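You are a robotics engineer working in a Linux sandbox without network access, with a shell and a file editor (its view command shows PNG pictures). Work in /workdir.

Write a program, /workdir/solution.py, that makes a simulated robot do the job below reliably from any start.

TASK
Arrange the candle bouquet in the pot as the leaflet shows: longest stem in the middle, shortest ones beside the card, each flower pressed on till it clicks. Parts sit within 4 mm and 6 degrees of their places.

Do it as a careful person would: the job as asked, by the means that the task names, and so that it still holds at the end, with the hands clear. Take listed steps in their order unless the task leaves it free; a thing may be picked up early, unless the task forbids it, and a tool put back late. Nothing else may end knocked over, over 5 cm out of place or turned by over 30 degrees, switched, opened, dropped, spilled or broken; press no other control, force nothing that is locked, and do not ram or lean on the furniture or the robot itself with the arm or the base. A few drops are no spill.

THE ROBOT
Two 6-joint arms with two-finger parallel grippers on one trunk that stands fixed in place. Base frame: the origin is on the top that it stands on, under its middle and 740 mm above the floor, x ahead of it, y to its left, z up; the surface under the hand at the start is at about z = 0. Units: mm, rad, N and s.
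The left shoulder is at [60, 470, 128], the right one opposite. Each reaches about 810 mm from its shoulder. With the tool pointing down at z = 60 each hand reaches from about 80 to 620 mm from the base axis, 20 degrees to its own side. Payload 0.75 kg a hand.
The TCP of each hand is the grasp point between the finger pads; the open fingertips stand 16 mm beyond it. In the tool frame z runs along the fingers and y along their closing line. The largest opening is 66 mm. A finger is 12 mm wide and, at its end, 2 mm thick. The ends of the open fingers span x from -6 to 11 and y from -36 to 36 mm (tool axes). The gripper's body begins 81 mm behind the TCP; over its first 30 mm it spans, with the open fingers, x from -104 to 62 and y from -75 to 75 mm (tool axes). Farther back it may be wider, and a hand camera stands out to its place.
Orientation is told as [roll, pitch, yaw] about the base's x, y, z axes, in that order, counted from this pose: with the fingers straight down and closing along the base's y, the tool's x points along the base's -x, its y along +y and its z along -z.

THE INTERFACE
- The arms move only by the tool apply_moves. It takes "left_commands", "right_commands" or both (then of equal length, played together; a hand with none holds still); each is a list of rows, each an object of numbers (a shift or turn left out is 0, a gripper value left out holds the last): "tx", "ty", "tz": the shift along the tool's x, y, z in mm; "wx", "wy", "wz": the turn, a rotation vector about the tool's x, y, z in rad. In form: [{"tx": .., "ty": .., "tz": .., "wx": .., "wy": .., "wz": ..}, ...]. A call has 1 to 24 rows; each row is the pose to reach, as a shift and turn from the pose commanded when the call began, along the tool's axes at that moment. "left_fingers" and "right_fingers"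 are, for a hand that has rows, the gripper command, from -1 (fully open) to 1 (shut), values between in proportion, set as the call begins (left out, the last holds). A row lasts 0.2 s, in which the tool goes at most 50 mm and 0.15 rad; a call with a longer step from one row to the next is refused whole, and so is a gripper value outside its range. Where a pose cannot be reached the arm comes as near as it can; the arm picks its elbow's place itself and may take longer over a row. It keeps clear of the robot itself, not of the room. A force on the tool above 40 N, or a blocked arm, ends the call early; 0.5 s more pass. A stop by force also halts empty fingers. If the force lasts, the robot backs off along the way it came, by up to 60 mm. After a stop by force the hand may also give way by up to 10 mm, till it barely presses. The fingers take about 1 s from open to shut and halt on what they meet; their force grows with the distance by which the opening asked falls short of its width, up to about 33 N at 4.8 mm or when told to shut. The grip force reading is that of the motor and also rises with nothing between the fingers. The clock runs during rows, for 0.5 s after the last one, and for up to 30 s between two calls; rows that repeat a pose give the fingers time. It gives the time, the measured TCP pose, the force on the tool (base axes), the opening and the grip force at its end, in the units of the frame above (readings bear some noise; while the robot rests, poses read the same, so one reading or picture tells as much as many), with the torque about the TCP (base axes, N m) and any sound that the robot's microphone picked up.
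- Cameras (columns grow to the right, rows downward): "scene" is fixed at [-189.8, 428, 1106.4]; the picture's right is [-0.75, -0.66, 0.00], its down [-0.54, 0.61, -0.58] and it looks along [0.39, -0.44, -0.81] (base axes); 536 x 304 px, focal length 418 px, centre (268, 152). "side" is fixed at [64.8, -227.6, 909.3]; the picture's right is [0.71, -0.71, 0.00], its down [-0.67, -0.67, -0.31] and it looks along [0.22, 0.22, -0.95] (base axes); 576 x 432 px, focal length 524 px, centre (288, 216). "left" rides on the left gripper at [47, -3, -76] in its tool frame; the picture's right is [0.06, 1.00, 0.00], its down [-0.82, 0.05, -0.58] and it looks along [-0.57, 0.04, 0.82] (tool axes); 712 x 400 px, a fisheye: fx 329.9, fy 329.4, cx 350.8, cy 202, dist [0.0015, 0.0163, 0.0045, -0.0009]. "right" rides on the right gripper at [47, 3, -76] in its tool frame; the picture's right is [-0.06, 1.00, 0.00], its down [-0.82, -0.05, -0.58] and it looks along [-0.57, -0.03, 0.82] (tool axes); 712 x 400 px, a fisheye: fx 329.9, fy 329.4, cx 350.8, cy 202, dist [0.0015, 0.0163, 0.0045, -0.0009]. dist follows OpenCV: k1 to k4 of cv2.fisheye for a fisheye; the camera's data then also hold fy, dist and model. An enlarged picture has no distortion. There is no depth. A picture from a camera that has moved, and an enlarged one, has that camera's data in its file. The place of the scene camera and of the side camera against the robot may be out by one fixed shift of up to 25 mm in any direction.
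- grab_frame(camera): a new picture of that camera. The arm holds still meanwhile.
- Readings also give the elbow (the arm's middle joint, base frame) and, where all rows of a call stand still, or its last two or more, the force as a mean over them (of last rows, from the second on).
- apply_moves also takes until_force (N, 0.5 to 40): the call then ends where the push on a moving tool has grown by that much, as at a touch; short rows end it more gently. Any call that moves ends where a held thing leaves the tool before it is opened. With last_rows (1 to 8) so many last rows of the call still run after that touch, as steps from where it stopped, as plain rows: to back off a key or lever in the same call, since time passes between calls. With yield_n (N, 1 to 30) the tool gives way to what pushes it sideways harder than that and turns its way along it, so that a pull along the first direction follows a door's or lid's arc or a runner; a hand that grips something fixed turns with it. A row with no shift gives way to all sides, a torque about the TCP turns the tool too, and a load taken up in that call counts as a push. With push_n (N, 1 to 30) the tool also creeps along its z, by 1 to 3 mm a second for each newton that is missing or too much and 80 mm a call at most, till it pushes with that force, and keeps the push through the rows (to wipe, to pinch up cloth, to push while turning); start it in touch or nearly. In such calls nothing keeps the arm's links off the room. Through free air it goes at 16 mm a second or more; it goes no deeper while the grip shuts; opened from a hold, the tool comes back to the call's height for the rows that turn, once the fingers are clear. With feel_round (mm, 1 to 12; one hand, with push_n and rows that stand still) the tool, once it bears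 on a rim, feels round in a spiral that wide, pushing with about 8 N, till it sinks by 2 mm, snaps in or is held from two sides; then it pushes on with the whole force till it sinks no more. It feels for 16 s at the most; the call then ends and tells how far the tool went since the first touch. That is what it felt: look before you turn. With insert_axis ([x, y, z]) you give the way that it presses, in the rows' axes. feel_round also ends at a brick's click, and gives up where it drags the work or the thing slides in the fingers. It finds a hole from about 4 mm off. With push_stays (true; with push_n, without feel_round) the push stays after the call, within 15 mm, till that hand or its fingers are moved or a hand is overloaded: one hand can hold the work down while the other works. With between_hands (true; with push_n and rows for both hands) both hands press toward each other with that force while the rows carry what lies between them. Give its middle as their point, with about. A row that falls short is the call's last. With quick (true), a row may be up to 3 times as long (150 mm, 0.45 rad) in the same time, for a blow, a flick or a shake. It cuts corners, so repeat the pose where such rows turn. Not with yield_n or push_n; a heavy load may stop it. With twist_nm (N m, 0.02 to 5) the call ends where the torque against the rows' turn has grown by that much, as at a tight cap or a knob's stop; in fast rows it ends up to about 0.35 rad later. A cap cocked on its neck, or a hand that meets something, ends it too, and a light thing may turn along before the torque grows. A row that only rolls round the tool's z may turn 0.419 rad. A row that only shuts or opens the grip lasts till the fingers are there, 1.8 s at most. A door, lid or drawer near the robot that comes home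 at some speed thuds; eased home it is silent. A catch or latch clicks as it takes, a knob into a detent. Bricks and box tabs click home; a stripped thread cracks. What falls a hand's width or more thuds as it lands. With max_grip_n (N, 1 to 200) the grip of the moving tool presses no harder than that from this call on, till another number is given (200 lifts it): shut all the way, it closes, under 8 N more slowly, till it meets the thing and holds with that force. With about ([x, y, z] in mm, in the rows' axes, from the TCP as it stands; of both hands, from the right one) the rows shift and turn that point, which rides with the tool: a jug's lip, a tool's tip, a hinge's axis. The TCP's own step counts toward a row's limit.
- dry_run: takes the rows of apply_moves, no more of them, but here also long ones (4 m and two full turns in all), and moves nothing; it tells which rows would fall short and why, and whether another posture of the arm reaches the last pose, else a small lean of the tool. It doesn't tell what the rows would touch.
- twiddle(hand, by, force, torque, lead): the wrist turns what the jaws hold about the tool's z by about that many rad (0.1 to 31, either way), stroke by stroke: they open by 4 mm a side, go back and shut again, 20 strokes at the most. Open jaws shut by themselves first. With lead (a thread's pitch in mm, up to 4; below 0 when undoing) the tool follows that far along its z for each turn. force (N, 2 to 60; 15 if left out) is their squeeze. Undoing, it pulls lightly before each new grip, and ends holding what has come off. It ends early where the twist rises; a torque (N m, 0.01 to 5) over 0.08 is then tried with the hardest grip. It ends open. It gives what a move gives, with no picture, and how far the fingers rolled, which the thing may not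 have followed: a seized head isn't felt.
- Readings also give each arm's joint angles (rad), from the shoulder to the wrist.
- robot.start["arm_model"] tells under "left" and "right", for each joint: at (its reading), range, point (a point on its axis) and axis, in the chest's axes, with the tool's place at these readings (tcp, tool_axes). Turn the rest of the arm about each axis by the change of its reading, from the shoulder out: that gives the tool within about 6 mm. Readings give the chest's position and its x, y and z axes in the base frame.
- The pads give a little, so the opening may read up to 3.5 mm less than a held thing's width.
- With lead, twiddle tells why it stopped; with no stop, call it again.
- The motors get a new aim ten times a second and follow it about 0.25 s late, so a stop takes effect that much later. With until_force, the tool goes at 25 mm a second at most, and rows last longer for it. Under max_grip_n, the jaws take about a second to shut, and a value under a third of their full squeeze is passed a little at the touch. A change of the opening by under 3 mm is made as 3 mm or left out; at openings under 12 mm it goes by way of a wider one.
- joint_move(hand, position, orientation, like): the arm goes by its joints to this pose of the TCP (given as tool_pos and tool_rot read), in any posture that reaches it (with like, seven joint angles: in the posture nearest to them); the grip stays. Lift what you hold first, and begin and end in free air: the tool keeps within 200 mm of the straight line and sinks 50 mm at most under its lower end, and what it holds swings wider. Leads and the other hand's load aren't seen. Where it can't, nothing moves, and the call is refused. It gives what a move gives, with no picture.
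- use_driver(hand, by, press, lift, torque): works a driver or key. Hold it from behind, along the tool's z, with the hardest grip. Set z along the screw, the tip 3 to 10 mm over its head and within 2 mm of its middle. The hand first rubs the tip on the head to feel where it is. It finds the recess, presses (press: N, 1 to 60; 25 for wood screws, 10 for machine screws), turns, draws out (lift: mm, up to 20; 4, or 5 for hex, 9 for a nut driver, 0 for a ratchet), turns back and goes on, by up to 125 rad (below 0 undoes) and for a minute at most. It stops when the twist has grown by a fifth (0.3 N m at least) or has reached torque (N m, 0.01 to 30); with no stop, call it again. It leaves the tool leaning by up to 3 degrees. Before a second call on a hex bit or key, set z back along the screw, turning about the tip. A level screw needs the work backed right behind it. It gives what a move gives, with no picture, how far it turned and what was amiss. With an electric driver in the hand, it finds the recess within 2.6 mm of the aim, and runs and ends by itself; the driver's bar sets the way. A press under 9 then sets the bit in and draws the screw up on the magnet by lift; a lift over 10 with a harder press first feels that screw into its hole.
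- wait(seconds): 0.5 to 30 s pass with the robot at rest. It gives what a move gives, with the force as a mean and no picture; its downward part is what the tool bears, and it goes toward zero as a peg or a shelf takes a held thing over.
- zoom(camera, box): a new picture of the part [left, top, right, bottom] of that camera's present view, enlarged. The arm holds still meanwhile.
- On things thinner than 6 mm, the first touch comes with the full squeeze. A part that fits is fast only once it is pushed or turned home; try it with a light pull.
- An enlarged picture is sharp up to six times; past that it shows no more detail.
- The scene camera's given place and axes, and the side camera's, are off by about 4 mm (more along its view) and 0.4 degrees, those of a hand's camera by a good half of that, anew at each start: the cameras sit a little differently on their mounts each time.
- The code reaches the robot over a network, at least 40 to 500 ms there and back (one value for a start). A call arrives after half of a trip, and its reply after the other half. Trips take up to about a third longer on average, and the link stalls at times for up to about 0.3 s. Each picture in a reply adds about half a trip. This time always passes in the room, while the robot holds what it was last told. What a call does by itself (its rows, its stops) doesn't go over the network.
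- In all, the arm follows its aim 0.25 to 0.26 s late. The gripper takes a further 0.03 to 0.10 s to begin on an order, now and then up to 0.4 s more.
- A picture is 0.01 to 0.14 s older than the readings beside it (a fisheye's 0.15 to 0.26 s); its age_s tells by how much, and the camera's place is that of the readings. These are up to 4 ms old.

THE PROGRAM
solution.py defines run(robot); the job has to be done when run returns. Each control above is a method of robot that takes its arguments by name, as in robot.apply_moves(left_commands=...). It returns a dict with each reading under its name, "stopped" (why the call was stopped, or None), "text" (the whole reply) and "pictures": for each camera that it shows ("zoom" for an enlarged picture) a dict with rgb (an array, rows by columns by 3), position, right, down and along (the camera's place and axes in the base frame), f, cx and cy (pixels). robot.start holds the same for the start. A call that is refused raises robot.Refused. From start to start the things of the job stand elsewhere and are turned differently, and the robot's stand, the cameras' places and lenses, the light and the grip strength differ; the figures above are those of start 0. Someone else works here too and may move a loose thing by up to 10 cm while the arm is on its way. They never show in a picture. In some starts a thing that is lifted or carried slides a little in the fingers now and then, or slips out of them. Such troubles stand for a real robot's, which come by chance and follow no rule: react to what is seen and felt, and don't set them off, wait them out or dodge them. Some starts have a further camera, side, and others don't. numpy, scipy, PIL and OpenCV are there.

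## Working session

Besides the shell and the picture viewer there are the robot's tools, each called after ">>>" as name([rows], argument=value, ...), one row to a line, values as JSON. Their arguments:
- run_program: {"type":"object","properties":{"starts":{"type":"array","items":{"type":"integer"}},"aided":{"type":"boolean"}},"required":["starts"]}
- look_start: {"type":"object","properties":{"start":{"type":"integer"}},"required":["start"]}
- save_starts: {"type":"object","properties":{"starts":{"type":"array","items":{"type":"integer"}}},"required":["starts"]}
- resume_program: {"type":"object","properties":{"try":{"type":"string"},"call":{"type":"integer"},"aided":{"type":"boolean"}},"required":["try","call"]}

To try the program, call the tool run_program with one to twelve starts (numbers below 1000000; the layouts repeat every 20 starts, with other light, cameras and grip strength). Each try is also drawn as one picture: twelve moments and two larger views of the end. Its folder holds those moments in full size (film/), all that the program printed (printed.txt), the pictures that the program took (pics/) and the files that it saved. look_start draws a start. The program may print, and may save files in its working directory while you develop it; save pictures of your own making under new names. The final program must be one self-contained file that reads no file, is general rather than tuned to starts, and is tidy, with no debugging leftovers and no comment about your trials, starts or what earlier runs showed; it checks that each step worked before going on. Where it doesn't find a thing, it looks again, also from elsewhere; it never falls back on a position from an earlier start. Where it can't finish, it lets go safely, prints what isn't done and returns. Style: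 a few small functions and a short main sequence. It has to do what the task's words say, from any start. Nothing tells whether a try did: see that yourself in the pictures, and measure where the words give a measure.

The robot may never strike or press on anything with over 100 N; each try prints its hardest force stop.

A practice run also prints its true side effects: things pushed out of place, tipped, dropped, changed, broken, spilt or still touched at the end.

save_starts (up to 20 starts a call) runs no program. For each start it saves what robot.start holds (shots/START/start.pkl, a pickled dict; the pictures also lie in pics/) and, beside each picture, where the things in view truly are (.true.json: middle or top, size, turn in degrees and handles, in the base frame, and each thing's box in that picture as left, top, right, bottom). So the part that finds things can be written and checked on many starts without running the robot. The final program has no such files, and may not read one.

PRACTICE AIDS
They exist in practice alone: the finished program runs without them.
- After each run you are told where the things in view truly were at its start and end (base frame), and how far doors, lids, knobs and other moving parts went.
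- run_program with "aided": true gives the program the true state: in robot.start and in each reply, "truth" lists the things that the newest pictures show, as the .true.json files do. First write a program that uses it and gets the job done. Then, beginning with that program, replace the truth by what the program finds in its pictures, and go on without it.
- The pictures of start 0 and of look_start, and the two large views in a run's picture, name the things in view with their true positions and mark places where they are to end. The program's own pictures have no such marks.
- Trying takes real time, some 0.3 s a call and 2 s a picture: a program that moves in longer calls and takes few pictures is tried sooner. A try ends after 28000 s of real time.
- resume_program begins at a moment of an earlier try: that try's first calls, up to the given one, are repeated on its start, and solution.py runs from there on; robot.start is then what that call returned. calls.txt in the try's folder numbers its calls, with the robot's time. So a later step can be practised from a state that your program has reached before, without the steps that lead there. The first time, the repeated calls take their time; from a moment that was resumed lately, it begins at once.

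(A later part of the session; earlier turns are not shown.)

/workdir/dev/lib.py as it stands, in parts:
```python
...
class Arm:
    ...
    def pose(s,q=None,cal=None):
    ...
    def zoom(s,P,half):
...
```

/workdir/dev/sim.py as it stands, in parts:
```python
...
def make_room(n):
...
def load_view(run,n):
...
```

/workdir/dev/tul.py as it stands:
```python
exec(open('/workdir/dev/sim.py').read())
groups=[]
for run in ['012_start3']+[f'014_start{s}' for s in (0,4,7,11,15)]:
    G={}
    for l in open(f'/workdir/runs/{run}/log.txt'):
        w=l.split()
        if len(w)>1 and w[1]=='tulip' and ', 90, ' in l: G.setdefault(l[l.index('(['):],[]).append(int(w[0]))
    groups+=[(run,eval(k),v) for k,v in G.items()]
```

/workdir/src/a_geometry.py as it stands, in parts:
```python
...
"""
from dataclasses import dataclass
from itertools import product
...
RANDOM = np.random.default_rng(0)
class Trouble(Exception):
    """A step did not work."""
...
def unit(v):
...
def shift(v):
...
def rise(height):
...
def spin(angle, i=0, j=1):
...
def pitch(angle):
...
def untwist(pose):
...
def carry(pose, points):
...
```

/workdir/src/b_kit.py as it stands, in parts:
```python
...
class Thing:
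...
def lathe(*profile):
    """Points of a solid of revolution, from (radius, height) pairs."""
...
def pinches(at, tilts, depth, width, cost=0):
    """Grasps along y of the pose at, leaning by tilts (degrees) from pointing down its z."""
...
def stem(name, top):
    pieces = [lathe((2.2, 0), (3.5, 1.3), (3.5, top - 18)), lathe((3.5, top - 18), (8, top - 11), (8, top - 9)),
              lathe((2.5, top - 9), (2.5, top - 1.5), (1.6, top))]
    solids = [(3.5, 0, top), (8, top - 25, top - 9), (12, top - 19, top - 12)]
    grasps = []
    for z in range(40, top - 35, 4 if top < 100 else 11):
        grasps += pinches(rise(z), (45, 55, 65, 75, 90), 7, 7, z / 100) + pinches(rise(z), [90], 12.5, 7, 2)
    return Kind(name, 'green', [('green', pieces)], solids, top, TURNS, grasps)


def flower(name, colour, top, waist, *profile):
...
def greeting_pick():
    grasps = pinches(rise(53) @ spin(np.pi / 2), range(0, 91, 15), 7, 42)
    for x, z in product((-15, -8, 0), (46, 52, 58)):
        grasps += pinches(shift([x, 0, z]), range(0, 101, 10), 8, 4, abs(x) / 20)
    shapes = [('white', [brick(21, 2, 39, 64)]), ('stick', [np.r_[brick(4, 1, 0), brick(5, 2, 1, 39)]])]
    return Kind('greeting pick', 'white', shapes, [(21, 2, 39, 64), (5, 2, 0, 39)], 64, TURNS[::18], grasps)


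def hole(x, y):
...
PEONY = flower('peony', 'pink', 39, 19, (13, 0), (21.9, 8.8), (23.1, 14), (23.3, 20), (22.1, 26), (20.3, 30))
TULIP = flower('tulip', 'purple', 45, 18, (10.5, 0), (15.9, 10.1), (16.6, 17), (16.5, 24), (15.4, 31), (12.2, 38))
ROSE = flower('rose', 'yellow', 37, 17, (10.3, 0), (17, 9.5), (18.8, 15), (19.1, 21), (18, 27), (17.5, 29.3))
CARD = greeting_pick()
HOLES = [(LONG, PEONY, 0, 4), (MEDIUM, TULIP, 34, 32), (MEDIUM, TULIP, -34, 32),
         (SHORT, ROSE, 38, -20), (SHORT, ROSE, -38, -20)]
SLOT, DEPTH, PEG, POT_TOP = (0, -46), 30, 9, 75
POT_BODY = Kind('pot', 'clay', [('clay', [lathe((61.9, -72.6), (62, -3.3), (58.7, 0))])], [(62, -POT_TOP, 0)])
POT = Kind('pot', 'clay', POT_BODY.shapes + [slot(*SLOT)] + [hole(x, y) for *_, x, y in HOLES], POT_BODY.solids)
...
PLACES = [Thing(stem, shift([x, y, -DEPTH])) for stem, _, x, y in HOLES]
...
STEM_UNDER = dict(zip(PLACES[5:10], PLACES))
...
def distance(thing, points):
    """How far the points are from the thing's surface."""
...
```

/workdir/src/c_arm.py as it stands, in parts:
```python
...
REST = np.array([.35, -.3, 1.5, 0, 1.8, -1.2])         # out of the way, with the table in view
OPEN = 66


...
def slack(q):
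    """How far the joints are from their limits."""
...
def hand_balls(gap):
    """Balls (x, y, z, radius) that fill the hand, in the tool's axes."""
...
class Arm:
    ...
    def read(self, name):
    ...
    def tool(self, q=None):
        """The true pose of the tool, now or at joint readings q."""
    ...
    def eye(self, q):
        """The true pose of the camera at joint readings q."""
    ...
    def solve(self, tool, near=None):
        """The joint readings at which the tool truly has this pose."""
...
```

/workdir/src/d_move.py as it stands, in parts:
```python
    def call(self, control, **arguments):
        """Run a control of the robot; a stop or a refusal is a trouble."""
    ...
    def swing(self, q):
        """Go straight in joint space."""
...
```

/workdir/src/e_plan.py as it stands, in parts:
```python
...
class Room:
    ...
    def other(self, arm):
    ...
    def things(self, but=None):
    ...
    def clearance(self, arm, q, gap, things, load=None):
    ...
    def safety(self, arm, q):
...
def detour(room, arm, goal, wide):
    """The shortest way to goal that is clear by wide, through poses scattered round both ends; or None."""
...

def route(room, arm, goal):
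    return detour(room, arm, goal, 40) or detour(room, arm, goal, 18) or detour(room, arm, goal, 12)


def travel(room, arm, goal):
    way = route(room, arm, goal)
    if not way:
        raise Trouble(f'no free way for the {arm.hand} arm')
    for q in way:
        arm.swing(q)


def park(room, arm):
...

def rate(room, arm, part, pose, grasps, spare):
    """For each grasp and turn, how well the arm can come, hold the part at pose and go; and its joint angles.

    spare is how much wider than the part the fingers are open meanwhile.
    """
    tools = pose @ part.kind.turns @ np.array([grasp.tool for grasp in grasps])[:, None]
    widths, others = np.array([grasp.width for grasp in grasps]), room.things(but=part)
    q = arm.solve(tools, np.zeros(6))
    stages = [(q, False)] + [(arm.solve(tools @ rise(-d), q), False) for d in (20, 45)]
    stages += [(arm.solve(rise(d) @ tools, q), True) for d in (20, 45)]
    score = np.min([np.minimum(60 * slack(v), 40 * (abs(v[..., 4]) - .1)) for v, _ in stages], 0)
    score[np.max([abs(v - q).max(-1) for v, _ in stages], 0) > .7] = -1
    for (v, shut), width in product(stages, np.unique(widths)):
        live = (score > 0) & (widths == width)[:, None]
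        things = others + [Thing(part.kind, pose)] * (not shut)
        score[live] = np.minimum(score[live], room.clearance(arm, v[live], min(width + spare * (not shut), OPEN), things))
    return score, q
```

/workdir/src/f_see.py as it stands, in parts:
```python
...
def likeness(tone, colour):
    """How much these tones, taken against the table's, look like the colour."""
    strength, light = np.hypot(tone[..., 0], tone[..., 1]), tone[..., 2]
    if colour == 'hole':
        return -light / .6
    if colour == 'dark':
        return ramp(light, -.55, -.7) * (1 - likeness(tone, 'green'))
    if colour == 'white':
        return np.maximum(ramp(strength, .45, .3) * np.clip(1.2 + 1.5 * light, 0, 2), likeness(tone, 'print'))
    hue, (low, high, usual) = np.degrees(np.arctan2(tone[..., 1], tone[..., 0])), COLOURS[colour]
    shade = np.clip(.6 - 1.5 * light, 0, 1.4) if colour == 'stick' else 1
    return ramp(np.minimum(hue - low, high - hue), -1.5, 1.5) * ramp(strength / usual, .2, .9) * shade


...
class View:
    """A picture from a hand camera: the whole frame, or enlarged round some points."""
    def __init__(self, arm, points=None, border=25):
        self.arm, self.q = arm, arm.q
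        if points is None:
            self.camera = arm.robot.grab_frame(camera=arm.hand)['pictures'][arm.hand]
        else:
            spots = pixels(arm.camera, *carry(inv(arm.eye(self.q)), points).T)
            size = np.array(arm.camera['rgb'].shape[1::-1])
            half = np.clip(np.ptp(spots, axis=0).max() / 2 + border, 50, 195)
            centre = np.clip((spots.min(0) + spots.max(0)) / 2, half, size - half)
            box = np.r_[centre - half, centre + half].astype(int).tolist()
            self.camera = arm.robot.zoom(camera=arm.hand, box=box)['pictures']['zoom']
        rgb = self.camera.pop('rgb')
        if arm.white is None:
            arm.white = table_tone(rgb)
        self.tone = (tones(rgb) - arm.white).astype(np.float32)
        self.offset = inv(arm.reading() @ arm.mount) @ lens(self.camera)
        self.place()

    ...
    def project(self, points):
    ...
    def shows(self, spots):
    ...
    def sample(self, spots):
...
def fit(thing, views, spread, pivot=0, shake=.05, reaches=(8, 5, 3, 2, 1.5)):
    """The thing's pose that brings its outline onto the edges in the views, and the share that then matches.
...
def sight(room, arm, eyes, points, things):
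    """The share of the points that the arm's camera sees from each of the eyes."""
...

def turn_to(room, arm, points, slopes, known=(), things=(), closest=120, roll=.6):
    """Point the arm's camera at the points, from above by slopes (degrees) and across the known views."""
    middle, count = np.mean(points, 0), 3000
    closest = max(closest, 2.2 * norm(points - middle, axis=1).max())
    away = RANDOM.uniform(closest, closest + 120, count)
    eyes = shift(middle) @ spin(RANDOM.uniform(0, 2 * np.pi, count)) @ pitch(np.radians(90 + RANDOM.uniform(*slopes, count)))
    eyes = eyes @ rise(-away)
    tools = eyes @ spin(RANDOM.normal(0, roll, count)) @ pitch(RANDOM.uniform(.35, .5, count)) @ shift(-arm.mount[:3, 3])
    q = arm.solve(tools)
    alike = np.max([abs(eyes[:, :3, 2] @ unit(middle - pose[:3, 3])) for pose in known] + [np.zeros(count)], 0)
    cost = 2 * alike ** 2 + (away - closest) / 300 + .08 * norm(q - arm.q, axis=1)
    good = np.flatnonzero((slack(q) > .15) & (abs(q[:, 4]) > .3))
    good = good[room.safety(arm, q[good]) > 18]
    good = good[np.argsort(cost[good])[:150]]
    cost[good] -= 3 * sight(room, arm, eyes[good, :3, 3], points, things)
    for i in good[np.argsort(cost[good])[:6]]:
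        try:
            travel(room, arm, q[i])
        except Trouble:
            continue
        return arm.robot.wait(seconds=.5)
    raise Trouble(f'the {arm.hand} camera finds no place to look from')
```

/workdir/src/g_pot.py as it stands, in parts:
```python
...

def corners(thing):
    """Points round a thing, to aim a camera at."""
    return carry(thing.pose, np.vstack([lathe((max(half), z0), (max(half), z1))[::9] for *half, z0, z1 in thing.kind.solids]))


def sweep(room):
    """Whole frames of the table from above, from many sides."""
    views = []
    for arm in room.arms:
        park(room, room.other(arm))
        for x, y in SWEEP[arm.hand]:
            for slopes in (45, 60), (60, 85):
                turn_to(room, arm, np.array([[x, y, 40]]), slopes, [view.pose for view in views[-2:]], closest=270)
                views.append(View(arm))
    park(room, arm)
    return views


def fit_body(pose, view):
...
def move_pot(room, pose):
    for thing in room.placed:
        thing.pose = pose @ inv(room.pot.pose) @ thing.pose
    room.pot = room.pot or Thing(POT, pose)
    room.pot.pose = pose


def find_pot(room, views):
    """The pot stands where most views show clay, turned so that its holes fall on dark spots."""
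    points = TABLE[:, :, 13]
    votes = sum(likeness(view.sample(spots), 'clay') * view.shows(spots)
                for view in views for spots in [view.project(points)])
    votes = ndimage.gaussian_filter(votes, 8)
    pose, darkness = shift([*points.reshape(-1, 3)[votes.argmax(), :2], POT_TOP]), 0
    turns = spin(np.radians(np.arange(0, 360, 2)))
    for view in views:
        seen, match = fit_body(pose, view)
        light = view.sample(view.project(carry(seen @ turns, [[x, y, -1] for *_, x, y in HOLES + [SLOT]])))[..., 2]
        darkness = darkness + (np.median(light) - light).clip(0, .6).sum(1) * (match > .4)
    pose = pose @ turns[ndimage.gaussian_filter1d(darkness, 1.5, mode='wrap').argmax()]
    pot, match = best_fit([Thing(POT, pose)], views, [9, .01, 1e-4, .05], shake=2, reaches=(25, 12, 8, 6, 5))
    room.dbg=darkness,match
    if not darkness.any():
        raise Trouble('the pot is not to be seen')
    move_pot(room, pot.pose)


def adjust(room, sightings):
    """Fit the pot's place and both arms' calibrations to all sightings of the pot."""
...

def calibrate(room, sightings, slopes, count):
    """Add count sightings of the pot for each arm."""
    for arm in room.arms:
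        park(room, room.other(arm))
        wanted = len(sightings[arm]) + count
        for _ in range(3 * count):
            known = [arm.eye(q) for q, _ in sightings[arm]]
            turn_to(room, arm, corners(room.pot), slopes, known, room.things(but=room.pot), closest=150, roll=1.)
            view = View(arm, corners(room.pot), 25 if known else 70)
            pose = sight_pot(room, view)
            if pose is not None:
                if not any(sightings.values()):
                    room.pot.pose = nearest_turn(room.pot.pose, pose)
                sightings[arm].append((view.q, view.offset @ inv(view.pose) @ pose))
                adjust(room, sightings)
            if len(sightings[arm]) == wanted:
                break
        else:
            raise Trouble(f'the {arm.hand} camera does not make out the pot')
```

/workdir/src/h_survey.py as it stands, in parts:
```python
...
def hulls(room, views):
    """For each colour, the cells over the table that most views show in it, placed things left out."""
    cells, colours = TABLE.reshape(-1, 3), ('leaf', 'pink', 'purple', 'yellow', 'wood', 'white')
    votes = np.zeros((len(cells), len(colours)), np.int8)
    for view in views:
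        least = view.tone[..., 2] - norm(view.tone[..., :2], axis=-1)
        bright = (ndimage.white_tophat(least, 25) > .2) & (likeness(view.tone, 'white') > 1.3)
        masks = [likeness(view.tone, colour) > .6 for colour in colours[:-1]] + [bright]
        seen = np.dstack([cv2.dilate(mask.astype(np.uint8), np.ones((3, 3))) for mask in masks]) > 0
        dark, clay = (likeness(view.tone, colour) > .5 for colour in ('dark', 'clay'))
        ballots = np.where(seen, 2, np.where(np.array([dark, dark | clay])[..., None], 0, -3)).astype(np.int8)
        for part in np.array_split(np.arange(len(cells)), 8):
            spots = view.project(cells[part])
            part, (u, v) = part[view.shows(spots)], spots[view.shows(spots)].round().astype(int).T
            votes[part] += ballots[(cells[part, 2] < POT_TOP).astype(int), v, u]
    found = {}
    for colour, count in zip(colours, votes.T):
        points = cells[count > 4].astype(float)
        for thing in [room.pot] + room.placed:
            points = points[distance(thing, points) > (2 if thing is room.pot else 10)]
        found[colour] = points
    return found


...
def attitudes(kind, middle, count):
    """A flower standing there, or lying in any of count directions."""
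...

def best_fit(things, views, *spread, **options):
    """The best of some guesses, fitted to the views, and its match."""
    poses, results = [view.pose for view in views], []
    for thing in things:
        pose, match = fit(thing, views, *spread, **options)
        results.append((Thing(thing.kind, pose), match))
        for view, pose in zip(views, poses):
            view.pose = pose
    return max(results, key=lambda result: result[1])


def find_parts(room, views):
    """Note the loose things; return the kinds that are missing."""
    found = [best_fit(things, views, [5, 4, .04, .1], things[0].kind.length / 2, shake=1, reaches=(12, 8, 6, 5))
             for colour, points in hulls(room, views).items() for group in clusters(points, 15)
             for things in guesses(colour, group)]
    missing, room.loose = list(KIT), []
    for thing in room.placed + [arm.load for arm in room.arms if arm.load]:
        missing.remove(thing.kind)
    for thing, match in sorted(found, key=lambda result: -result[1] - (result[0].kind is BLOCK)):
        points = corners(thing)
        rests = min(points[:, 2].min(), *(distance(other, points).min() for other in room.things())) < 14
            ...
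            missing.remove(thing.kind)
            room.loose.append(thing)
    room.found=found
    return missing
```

View /tmp/m.png

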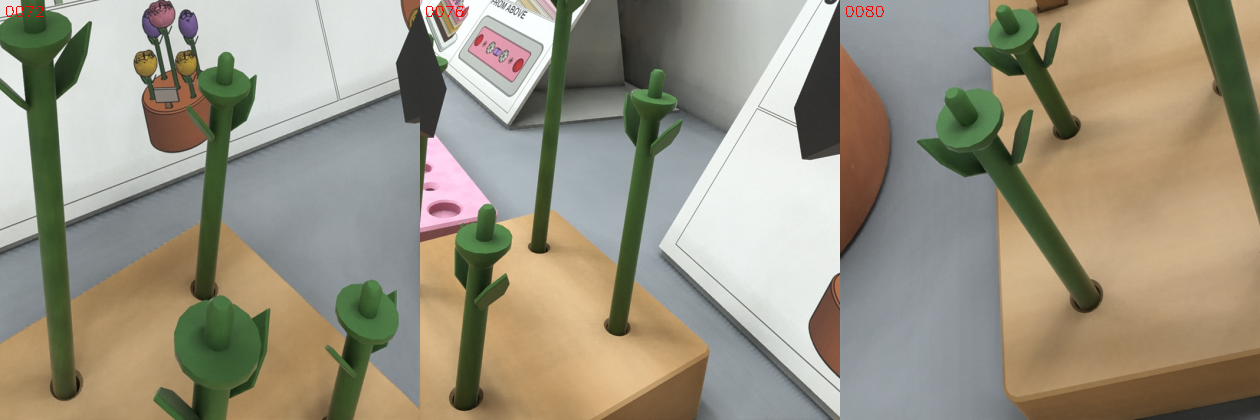

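```bash
cd /workdir && python3 - <<'E'
def sub(path, old, new):
    s=open(path).read(); assert s.count(old)==1,(path,old,s.count(old)); open(path,'w').write(s.replace(old,new))
k='src/b_kit.py'
sub(k,'''    for z in range(40, top - 35, 4 if top < 100 else 11):
        grasps += pinches(rise(z), (45, 55, 65, 75, 90), 7, 7, z / 100) + pinches(rise(z), [90], 12.5, 7, 2)
''','''    for z in range(37, top - 35, 4 if top < 100 else 12):
        grasps += pinches(rise(z), (45, 55, 65, 75, 90), 7, 7, z / 100) + pinches(rise(z), (70, 90), 12.5, 7, 1.5)
''')
sub(k,'''    grasps = pinches(rise(53) @ spin(np.pi / 2), range(0, 91, 15), 7, 42)
    for x, z in product((-15, -8, 0), (46, 52, 58)):
        grasps += pinches(shift([x, 0, z]), range(0, 101, 10), 8, 4, abs(x) / 20)
''','''    edges = rise(52) @ spin(np.pi / 2)
    grasps = pinches(edges, (20, 25, 30, 40, 50, 60, 75, 90), 10, 42) + pinches(edges, (60, 75, 90), 14, 42, 1)
    grasps += pinches(rise(54), range(0, 81, 20), 7, 4)
''')
sub('src/c_arm.py',"OPEN = 66\n","OPEN, SPARE = 66, 16                                    # the widest opening; by how much it exceeds a part\n")
p='src/e_plan.py'
s=open(p).read()
s=s[:s.index("def rate(")]+'''def rate(room, arm, part, pose, grasps):
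    """For each grasp and turn, by what margin the arm can come, hold the part at pose, and go."""
    tools = pose @ part.kind.turns @ np.array([grasp.tool for grasp in grasps])[:, None]
    widths = np.array([grasp.width for grasp in grasps])
    q = arm.solve(tools, np.zeros(6))
    stages = [(arm.solve(tools @ rise(-d), q), SPARE) for d in (0, 20, 45)]
    stages += [(arm.solve(rise(d) @ tools, q), 0) for d in (20, 45)]
    free = np.min([np.minimum(60 * slack(v) + 2, 40 * (abs(v[..., 4]) - .1)) for v, _ in stages], 0)
    free[np.max([abs(v - q).max(-1) for v, _ in stages], 0) > .7] = -9
    for (v, spare), width in product(stages, np.unique(widths)):
        live = (free > 0) & (widths == width)[:, None]
        free[live] = np.minimum(free[live], room.clearance(arm, v[live], width + spare, room.things(but=part)))
    own = []
    for grasp in grasps:
        balls = hand_balls(grasp.width + SPARE)
        own.append((distance(Thing(part.kind, inv(grasp.tool)), balls[:, :3]) - balls[:, 3]).min())
    return np.minimum(free, np.clip(np.add(own, 3), -9, 7)[:, None]) + free.clip(0, 40) / 40


@dataclass(eq=False)
class Move:
    """One arm takes the part in this grasp, for a place in the bouquet or else for a spot on the table."""
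    merit: float
    arm: Arm
    part: Thing
    grasp: Grasp
    place: Thing = None
    spot: np.ndarray = None


def best_move(room, part, goal):
    moves, grasps = [], part.kind.grasps
    for arm in room.arms:
        pick, put = (rate(room, arm, part, pose, grasps) for pose in (part.pose, goal))
        for grasp, turn, margin in zip(grasps, pick.argmax(1), np.minimum(pick.max(1), put.max(1))):
            merit = margin - grasp.cost - 3 * max(3 - margin, 0)
            moves.append(Move(merit, arm, part, replace(grasp, tool=part.kind.turns[turn] @ grasp.tool)))
    return max(moves, key=lambda move: move.merit)


def free_spots(room, kind, count):
    """Poses in which a part may be put down on the open table."""
    points = RANDOM.uniform([120, -250, 0], [400, 200, 0], (300, 3))
    free = np.minimum.reduce([distance(thing, points) for thing in room.things()] + [norm(points, axis=1) - 70])
    points = points[np.argsort(-np.minimum(free, 60 + kind.length / 3) - RANDOM.random(300))[:count]]
    lying = rise(min(kind.solids[0][:-2]) + 2) @ spin(np.pi / 2, 1, 2) @ rise(-kind.length / 2)
    return [shift(point) @ (rise(1) if kind in FLOWERS and i % 2 else spin(RANDOM.uniform(0, 7)) @ lying)
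            for i, point in enumerate(points)]


def release_pose(room, place):
    """Where a part is let go: a flower pressed home, the others just short of the floor of their hole."""
    return room.pot.pose @ place.pose @ rise(0 if place in STEM_UNDER else SHORT_BY)


def plan(room, part, place):
    """Bring the part to its place, or first to a spot on the table where it can be taken better."""
    goal = release_pose(room, place)
    best = replace(best_move(room, part, goal), place=place)
    for spot in free_spots(room, part.kind, 16) if best.merit < 1 else ():
        first = best_move(room, part, spot)
        merit = min(first.merit, best_move(room, Thing(part.kind, spot), goal).merit) - 2
        if merit > best.merit:
            best = replace(first, merit=merit, spot=spot)
    return best
'''
open(p,'w').write(s)
sub('src/a_geometry.py','import dataclass','import dataclass, replace')
sub(k,"CARD = greeting_pick()\n","FLOWERS, CARD = (PEONY, TULIP, ROSE), greeting_pick()\n")
sub(k,"SLOT, DEPTH, PEG, POT_TOP = (0, -46), 30, 9, 75","SLOT, DEPTH, SHORT_BY, PEG, POT_TOP = (0, -46), 30, 8, 9, 75")
E
cat > /tmp/feas.py <<'E'
exec(open('/workdir/dev/sim.py').read())
for n in map(int,sys.argv[1:]):
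    room=make_room(n); s=''; t0=time.time()
    for _ in range(16):
        if len(room.placed)==11: break
        kind=next(p.kind for p in PLACES if p not in room.placed); free=[p for p in PLACES if p.kind is kind and p not in room.placed]
        parts=[t for t in room.loose if t.kind is kind]; c=np.mean([t.middle for t in parts],0)
        place=max(free,key=lambda p:norm((room.pot.pose@p.pose)[:3,3]-c))
        part=max(parts,key=lambda t:best_move(room,t,release_pose(room,place)).merit)
        m=plan(room,part,place)
        s+=f" {kind.name[:2]}:{m.arm.hand[0]}{np.degrees(np.arccos(-m.grasp.tool[2,2])):.0f}/{m.merit:.0f}"+('>' if m.place is None else '')
        if m.place: room.loose.remove(part); room.placed[place]=Thing(kind,room.pot.pose@place.pose)
        else: part.pose=m.spot
    print(n,s,f'{time.time()-t0:.0f}s',flush=True)
E
(python3 /tmp/feas.py 0 1 2 3 4 5 6 7 8 9 > /tmp/f1.txt &  python3 /tmp/feas.py 10 11 12 13 14 15 16 17 18 19 > /tmp/f2.txt; wait); cat /tmp/f1.txt /tmp/f2.txt
```

```text
0  lo:l45/6 me:r55/5 me:l45/6 sh:l45/6 sh:l55/6 pe:r20/7 tu:l50/6 tu:r50/6 ro:l30/7 ro:r30/7 gr:l60/5 8s
1  lo:l45/6 me:l45/6 me:l45/6 sh:l45/6 sh:l45/5 pe:r20/7 tu:r60/6 tu:r80/5 ro:l30/7 ro:r30/7 gr:l60/5 10s
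2  lo:l45/6 me:l55/6 me:l45/6 sh:l45/6 sh:l45/6 pe:r30/7 tu:r60/4> tu:l60/6 tu:r30/7 ro:l30/7 ro:r30/7 gr:l60/5 12s
3  lo:l45/6 me:r45/6 me:l45/6 sh:l45/6 sh:l45/6 pe:r30/7 tu:l60/6 tu:r70/6 ro:l30/7 ro:r30/7 gr:l60/5 10s
4  lo:l45/6 me:l45/6 me:l45/6 sh:r55/4 sh:l45/6 pe:r30/7 tu:l30/7 tu:l110/4 ro:r30/7 ro:r30/7 gr:l60/-1> gr:r90/1 13s
5  lo:l45/6 me:l45/6 me:l45/6 sh:l45/6 sh:l55/6 pe:r30/7 tu:l30/3 tu:r40/7 ro:l30/7 ro:r30/7 gr:l60/5 7s
6  lo:l45/6 me:r45/6 me:l45/6 sh:l55/5 sh:l45/5 pe:r30/7 tu:l60/4 tu:r70/6 ro:l30/7 ro:r30/7 gr:l30/4 9s
7  lo:l45/6 me:r55/6 me:l45/6 sh:l45/6 sh:l55/6 pe:r30/7 tu:l30/7 tu:r50/6 ro:l30/7 ro:r30/7 gr:r60/5 9s
8  lo:l45/6 me:l45/6 me:l45/6 sh:l45/6 sh:l55/5 pe:r30/7 tu:l80/5 tu:r60/6 ro:l30/7 ro:r30/7 gr:l30/4 10s
9  lo:l45/6 me:l45/6 me:l45/6 sh:l45/6 sh:l55/6 pe:r30/7 tu:r70/0> tu:l50/2 tu:r40/7 ro:l30/7 ro:r30/7 gr:l60/5 11s
10  lo:l45/6 me:l45/6 me:l45/6 sh:l45/6 sh:l45/6 pe:r30/7 tu:l30/7 tu:r30/7 ro:l30/7 ro:r30/7 gr:l30/4 8s
11  lo:l45/6 me:l45/6 me:l45/6 sh:l45/6 sh:l45/6 pe:r30/7 tu:l30/7 tu:r30/7 ro:l30/7 ro:r30/7 gr:l75/-21> gr:r90/-19 15s
12  lo:l45/6 me:l45/6 me:l45/6 sh:l55/6 sh:l55/5 pe:r30/7 tu:l60/6 tu:r30/7 ro:l30/7 ro:l30/7 gr:l60/5 6s
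13  lo:l45/6 me:r45/6 me:l45/6 sh:l45/6 sh:l55/5 pe:r20/7 tu:r0/6 tu:r30/7 ro:r30/7 ro:r30/7 gr:r30/4 10s
14  lo:l45/6 me:l45/6 me:l45/6 sh:l45/6 sh:l45/5 pe:r30/7 tu:l80/5 tu:r30/7 ro:l30/7 ro:r30/7 gr:l30/4 9s
15  lo:l45/6 me:r45/6 me:l45/6 sh:r45/6 sh:l55/6 pe:r30/7 tu:l30/7 tu:r50/6 ro:l30/7 ro:r50/6 gr:l25/-26 9s
16  lo:l45/6 me:r45/6 me:l45/6 sh:l45/6 sh:l45/6 pe:r30/7 tu:l30/7 tu:r70/6 ro:l30/7 ro:r30/7 gr:r30/4 9s
17  lo:l45/6 me:l45/6 me:l45/6 sh:l45/6 sh:l45/6 pe:r20/7 tu:l30/7 tu:r50/6 ro:l30/7 ro:r30/7 gr:l60/5 9s
18  lo:l45/6 me:l45/6 me:l45/6 sh:l70/-2> sh:r90/1 sh:l55/5 pe:r30/7 tu:r30/5> tu:l30/7 tu:r90/3 ro:r30/7 ro:r30/7 gr:l75/-1> gr:r75/1 28s
19  lo:l45/6 me:r45/6 me:l45/6 sh:l45/6 sh:l55/6 pe:r20/7 tu:l30/7 tu:r60/6 ro:l30/7 ro:r30/7 gr:l30/4 4s
```

```bash
cd /workdir && python3 - <<'E'
def sub(path, old, new):
    s=open(path).read(); assert s.count(old)==1,(path,old,s.count(old)); open(path,'w').write(s.replace(old,new))
f='src/f_see.py'
sub(f,"arm.robot.grab_frame(camera=arm.hand)","arm.call('grab_frame', camera=arm.hand)")
sub(f,"arm.robot.zoom(camera=arm.hand, box=box)","arm.call('zoom', camera=arm.hand, box=box)")
sub(f,"        self.arm, self.q = arm, arm.q\n","        arm.call('wait', seconds=.5)\n        self.arm, self.q = arm, arm.q\n")
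sub(f,'''    if colour == 'white':''','''    if colour == 'table':
        return (strength < .2) & (abs(light) < .35)
    if colour == 'white':''')
s=open(f).read()
s=s[:s.index("def turn_to(")]+'''def turn_to(room, arm, points, slopes, known=(), things=(), closest=150, roll=.6):
    """Point the arm's camera at the points, from above by slopes (degrees) and across the known views."""
    middle, count = np.mean(points, 0), 3000
    closest = max(closest, 2.2 * norm(points - middle, axis=1).max())
    away = closest + 250 * RANDOM.random(count) ** 2
    eyes = shift(middle) @ spin(RANDOM.uniform(0, 2 * np.pi, count)) @ pitch(np.radians(90 + RANDOM.uniform(*slopes, count)))
    eyes = eyes @ rise(-away)
    tools = eyes @ spin(RANDOM.normal(0, roll, count)) @ pitch(RANDOM.uniform(.35, .5, count)) @ shift(-arm.mount[:3, 3])
    q = arm.solve(tools)
    alike = np.max([abs(eyes[:, :3, 2] @ unit(middle - pose[:3, 3])) for pose in known] + [np.zeros(count)], 0)
    cost = 2 * alike ** 2 + (away - closest) / 200 + .08 * norm(q - arm.q, axis=1)
    good = np.flatnonzero((slack(q) > .15) & (abs(q[:, 4]) > .3) & (tools[:, 2, 3] > 75))
    margin = room.safety(arm, q[good])
    cost[good] -= np.minimum(margin, 50) / 50
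    good = good[margin > 18]
    good = good[np.argsort(cost[good])[:150]]
    cost[good] -= 3 * sight(room, arm, eyes[good, :3, 3], points, things)
    travel(room, arm, *q[good[np.argsort(cost[good])[:5]]])


def corners(thing, inset=0):
    """Points round a thing."""
    rings = [lathe((max(half) - inset, z0 + inset), (max(half) - inset, z1 - inset)) for *half, z0, z1 in thing.kind.solids]
    return carry(thing.pose, np.vstack(rings)[::6])


def look(room, arm, thing, slopes, known=(), **options):
    """An enlarged view of the thing from a new place."""
    turn_to(room, arm, corners(thing), slopes, known, room.things(but=thing), **options)
    return View(arm, corners(thing))


def best_fit(things, views, *spread, **options):
    """The best of some guesses, fitted to the views, and its match."""
    poses, results = [view.pose for view in views], []
    for thing in things:
        pose, match = fit(thing, views, *spread, **options)
        results.append((Thing(thing.kind, pose), match))
        for view, pose in zip(views, poses):
            view.pose = pose
    return max(results, key=lambda result: result[1])
'''
open(f,'w').write(s)
p='src/e_plan.py'
sub(p,'''def route(room, arm, goal):
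    return detour(room, arm, goal, 40) or detour(room, arm, goal, 18) or detour(room, arm, goal, 12)


def travel(room, arm, goal):
    way = route(room, arm, goal)
    if not way:
        raise Trouble(f'no free way for the {arm.hand} arm')
    for q in way:
        arm.swing(q)
''','''def travel(room, arm, *goals):
    """Go to the first of the goals (joint angles) to which there is a way."""
    for goal, wide in product(goals, (40, 18, 12)):
        way = detour(room, arm, goal, wide)
        if way:
            for q in way:
                arm.swing(q)
            return
    raise Trouble(f'no free way for the {arm.hand} arm')
''')
g='src/g_pot.py'
s=open(g).read()
a,b=s.index("def corners("),s.index("def sweep(")
s=s[:a]+s[b:]
s=s.replace("    for thing in room.placed:\n","    for thing in room.placed.values():\n")
s=s.replace("    room.dbg=darkness,match\n","").replace("pot, match = best_fit([Thing(POT, pose)]","pot, _ = best_fit([Thing(POT, pose)]")
s=s[:s.index("def calibrate(")]+'''def calibrate(room, sightings, slopes, count):
    """Add about count sightings of the pot for each arm."""
    for arm in room.arms:
        park(room, room.other(arm))
        seen = sightings[arm]
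        wanted = len(seen) + count
        for _ in range(2 * count):
            turn_to(room, arm, corners(room.pot), slopes, [arm.eye(q) for q, _ in seen], room.things(but=room.pot), roll=1.)
            view = View(arm, corners(room.pot), 25 if seen else 70)
            pose, match = fit_body(room.pot.pose, view)
            limit = max(80 / (1 + len(seen)), 16)
            if match < .2 or norm((pose - room.pot.pose)[:3, 3]) > limit:
                raise Trouble('the pot is not where it was')
            turned = [Thing(POT, pose @ spin(angle)) for angle in (-.12, 0, .12)]
            pot, match = best_fit(turned, [view], [9, 9, .1, .1], reaches=(6, 4, 3, 2, 1.5))
            if match > .6 and norm(untwist(inv(room.pot.pose) @ pot.pose)[3:]) < limit / 300:
                seen.append((view.q, view.offset @ inv(view.pose) @ pot.pose))
                adjust(room, sightings)
            if len(seen) == wanted:
                break
        if len(seen) < 3:
            raise Trouble(f'the {arm.hand} camera does not make out the pot')


'''
open(g,'w').write(s)
h='src/h_survey.py'
s=open(h).read()
a,b=s.index("def best_fit("),s.index("def find_parts(")
s=s[:a]+s[b:]
s=s.replace("for thing in [room.pot] + room.placed:","for thing in [room.pot, *room.placed.values()]:")
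s=s.replace("for thing in room.placed + [arm.load for arm in room.arms if arm.load]:","for thing in [*room.placed] + [arm.load for arm in room.arms if arm.load]:")
s=s.replace("    room.found=found\n","")
s=s.rstrip('\n')+'''


def find_placed(room, views):
    """Note which places are filled. A flower counts only if it has clicked."""
    for place in PLACES:
        part = room.placed.get(place, Thing(place.kind, room.pot.pose @ place.pose))
        match = best_fit([part], views, [2, 1, .01, .01], shake=1, reaches=(6, 4, 3))[1]
        if match > .45 and place not in STEM_UNDER:
            room.placed[place] = part
        elif match < .12:
            room.placed.pop(place, None)


def survey(room):
    """Find the pot and the parts; the first time, calibrate the arms as well."""
    for arm in room.arms:
        park(room, arm)
    room.unseen = max([190] + [corners(part)[:, 2].max() + 10 for part in room.placed.values()])
    views, sightings = sweep(room), {arm: [] for arm in room.arms}
    find_pot(room, views)
    if not room.calibrated:
        calibrate(room, sightings, (40, 80), 4)
        for view in views:
            view.place()
    find_placed(room, views)
    if find_parts(room, views):
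        find_parts(room, views + sweep(room))
    room.unseen = -3
    room.far = max(room.far, *(thing.middle[0] + thing.kind.solids[0][0] + 10 for thing in room.things()))
    if not room.calibrated:
        room.left = max(thing.middle[1] for thing in room.things()) + 85
        calibrate(room, sightings, (20, 45), 3)
        room.calibrated = True


def watch(room, arm):
    """Make sure, with this arm's camera as it stands, that no bare table shows where a thing should be."""
    view = View(arm)
    for thing in room.pot, *room.loose:
        if thing.kind is POT or thing.kind in FLOWERS:
            spots = view.project(corners(thing, 12))
            if (likeness(view.sample(spots[None])[0], 'table') & view.shows(spots)).mean() > .3:
                raise Trouble(f'the {thing.kind.name} is not where it was')


def upside_down(flower, view):
    """How much the end of the flower that faces the view speaks against its pose: the foot is smooth, the top is not."""
    facing = flower.pose[:3, 2] @ unit(view.pose[:3, 3] - flower.middle)
    z = flower.kind.length - 7 if facing > 0 else 0
    light = view.sample(view.project(carry(flower.pose, lathe((5, z), (7, z), (9, z))))[None])[..., 2]
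    return (.27 - np.ptp(np.percentile(light, [20, 80]))).clip(-.15, .15) * np.sign(facing) * (abs(facing) > .5)


def inspect(room, part):
    """Measure a loose part from close by."""
    arm, views = room.arms[int(part.middle[1] < 0)], []
    park(room, room.other(arm))
    for slopes in (35, 55), (25, 45), (25, 45):
        views.append(look(room, arm, part, slopes, [view.pose for view in views[-1:]]))
        watch(room, room.other(arm))
        options = attitudes(part.kind, part.middle, 8) if part.kind in FLOWERS else [part]
        found, match = best_fit(options, views, [5, 4, .2, .4], part.kind.length / 2, shake=1, reaches=(8, 5, 4, 3, 2, 1.5))
        if match < .3:
            raise Trouble(f'the {part.kind.name} is not where it was')
    part.pose = found.pose


'''
open(h,'w').write(s)
E
cat > /tmp/tul2.py <<'E'
exec(open('/workdir/dev/tul.py').read())
for run,tr,ns in groups:
    V=[load_view(run,n) for n in ns]; mid=np.array(tr[0],float); ax=np.array([np.cos(np.radians(tr[1]+180)),np.sin(np.radians(tr[1]+180)),0])
    t0=time.time()
    f,m=best_fit(attitudes(TULIP,mid+[3,-3,0],8),V,[5,4,.2,.4],22,shake=1,reaches=(8,5,4,3,2,1.5))
    g,m2=best_fit([Thing(TULIP,f.pose@rise(20)@pitch(np.pi)@rise(-20))],V,[5,4,.2,.4],22,shake=1,reaches=(8,5,4,3,2,1.5))
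    s=''
    for t in f,g:
        P=[v.pose for v in V]; fit(t,V,[.1,.1,.001,.001],shake=1,reaches=(3,2))
        s+=str([round(float(upside_down(t,v)),2) for v in V])
        for v,p in zip(V,P): v.pose=p
    print(run,ns,'%.2f %.2f'%(m,m2),'ang %.1f tilt %.1f'%(np.degrees(np.arccos(f.pose[:3,2]@ax)),np.degrees(np.arccos(f.pose[2,2]))),s,[round(float(ax@unit(v.pose[:3,3]-mid)),2) for v in V],'%.1fs'%(time.time()-t0))
E
python3 /tmp/tul2.py
```

```text
012_start3 [29, 34, 39, 43, 47] 0.75 0.67 ang 3.5 tilt 93.1 [-0.15, -0.15, -0.15, -0.0, -0.0][0.15, 0.15, 0.0, 0.0, -0.0] [0.7, -0.57, -0.51, 0.06, 0.01] 0.3s
012_start3 [52, 56, 60, 65, 69] 0.77 0.68 ang 0.5 tilt 89.7 [-0.0, -0.06, 0.0, -0.15, -0.0][0.0, 0.12, 0.0, 0.13, 0.0] [0.34, 0.91, 0.07, -0.69, 0.19] 0.3s
014_start0 [110, 114, 118] 0.74 0.69 ang 1.4 tilt 89.7 [-0.0, -0.15, -0.0][-0.0, 0.15, 0.0] [0.18, 0.82, -0.47] 0.2s
014_start4 [93, 97, 101] 0.82 0.75 ang 2.0 tilt 88.7 [0.0, -0.15, -0.0][-0.0, 0.15, 0.0] [0.06, -0.87, 0.35] 0.2s
014_start4 [105, 109, 113] 0.67 0.65 ang 1.0 tilt 90.3 [0.0, -0.15, 0.0][-0.0, 0.15, 0.0] [-0.36, 0.77, -0.33] 0.2s
014_start7 [110, 114, 118] 0.76 0.66 ang 1.4 tilt 89.9 [-0.15, -0.15, -0.0][0.15, -0.06, -0.0] [0.76, -0.61, -0.18] 0.2s
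014_start11 [113, 117, 121] 0.65 0.62 ang 5.0 tilt 94.5 [-0.15, 0.0, -0.15][0.15, -0.0, -0.15] [0.76, -0.05, -0.6] 0.2s
014_start15 [110, 114, 118] 0.74 0.72 ang 3.7 tilt 86.4 [0.0, -0.15, -0.15][0.0, 0.15, 0.15] [0.11, -0.72, 0.55] 0.2s
```

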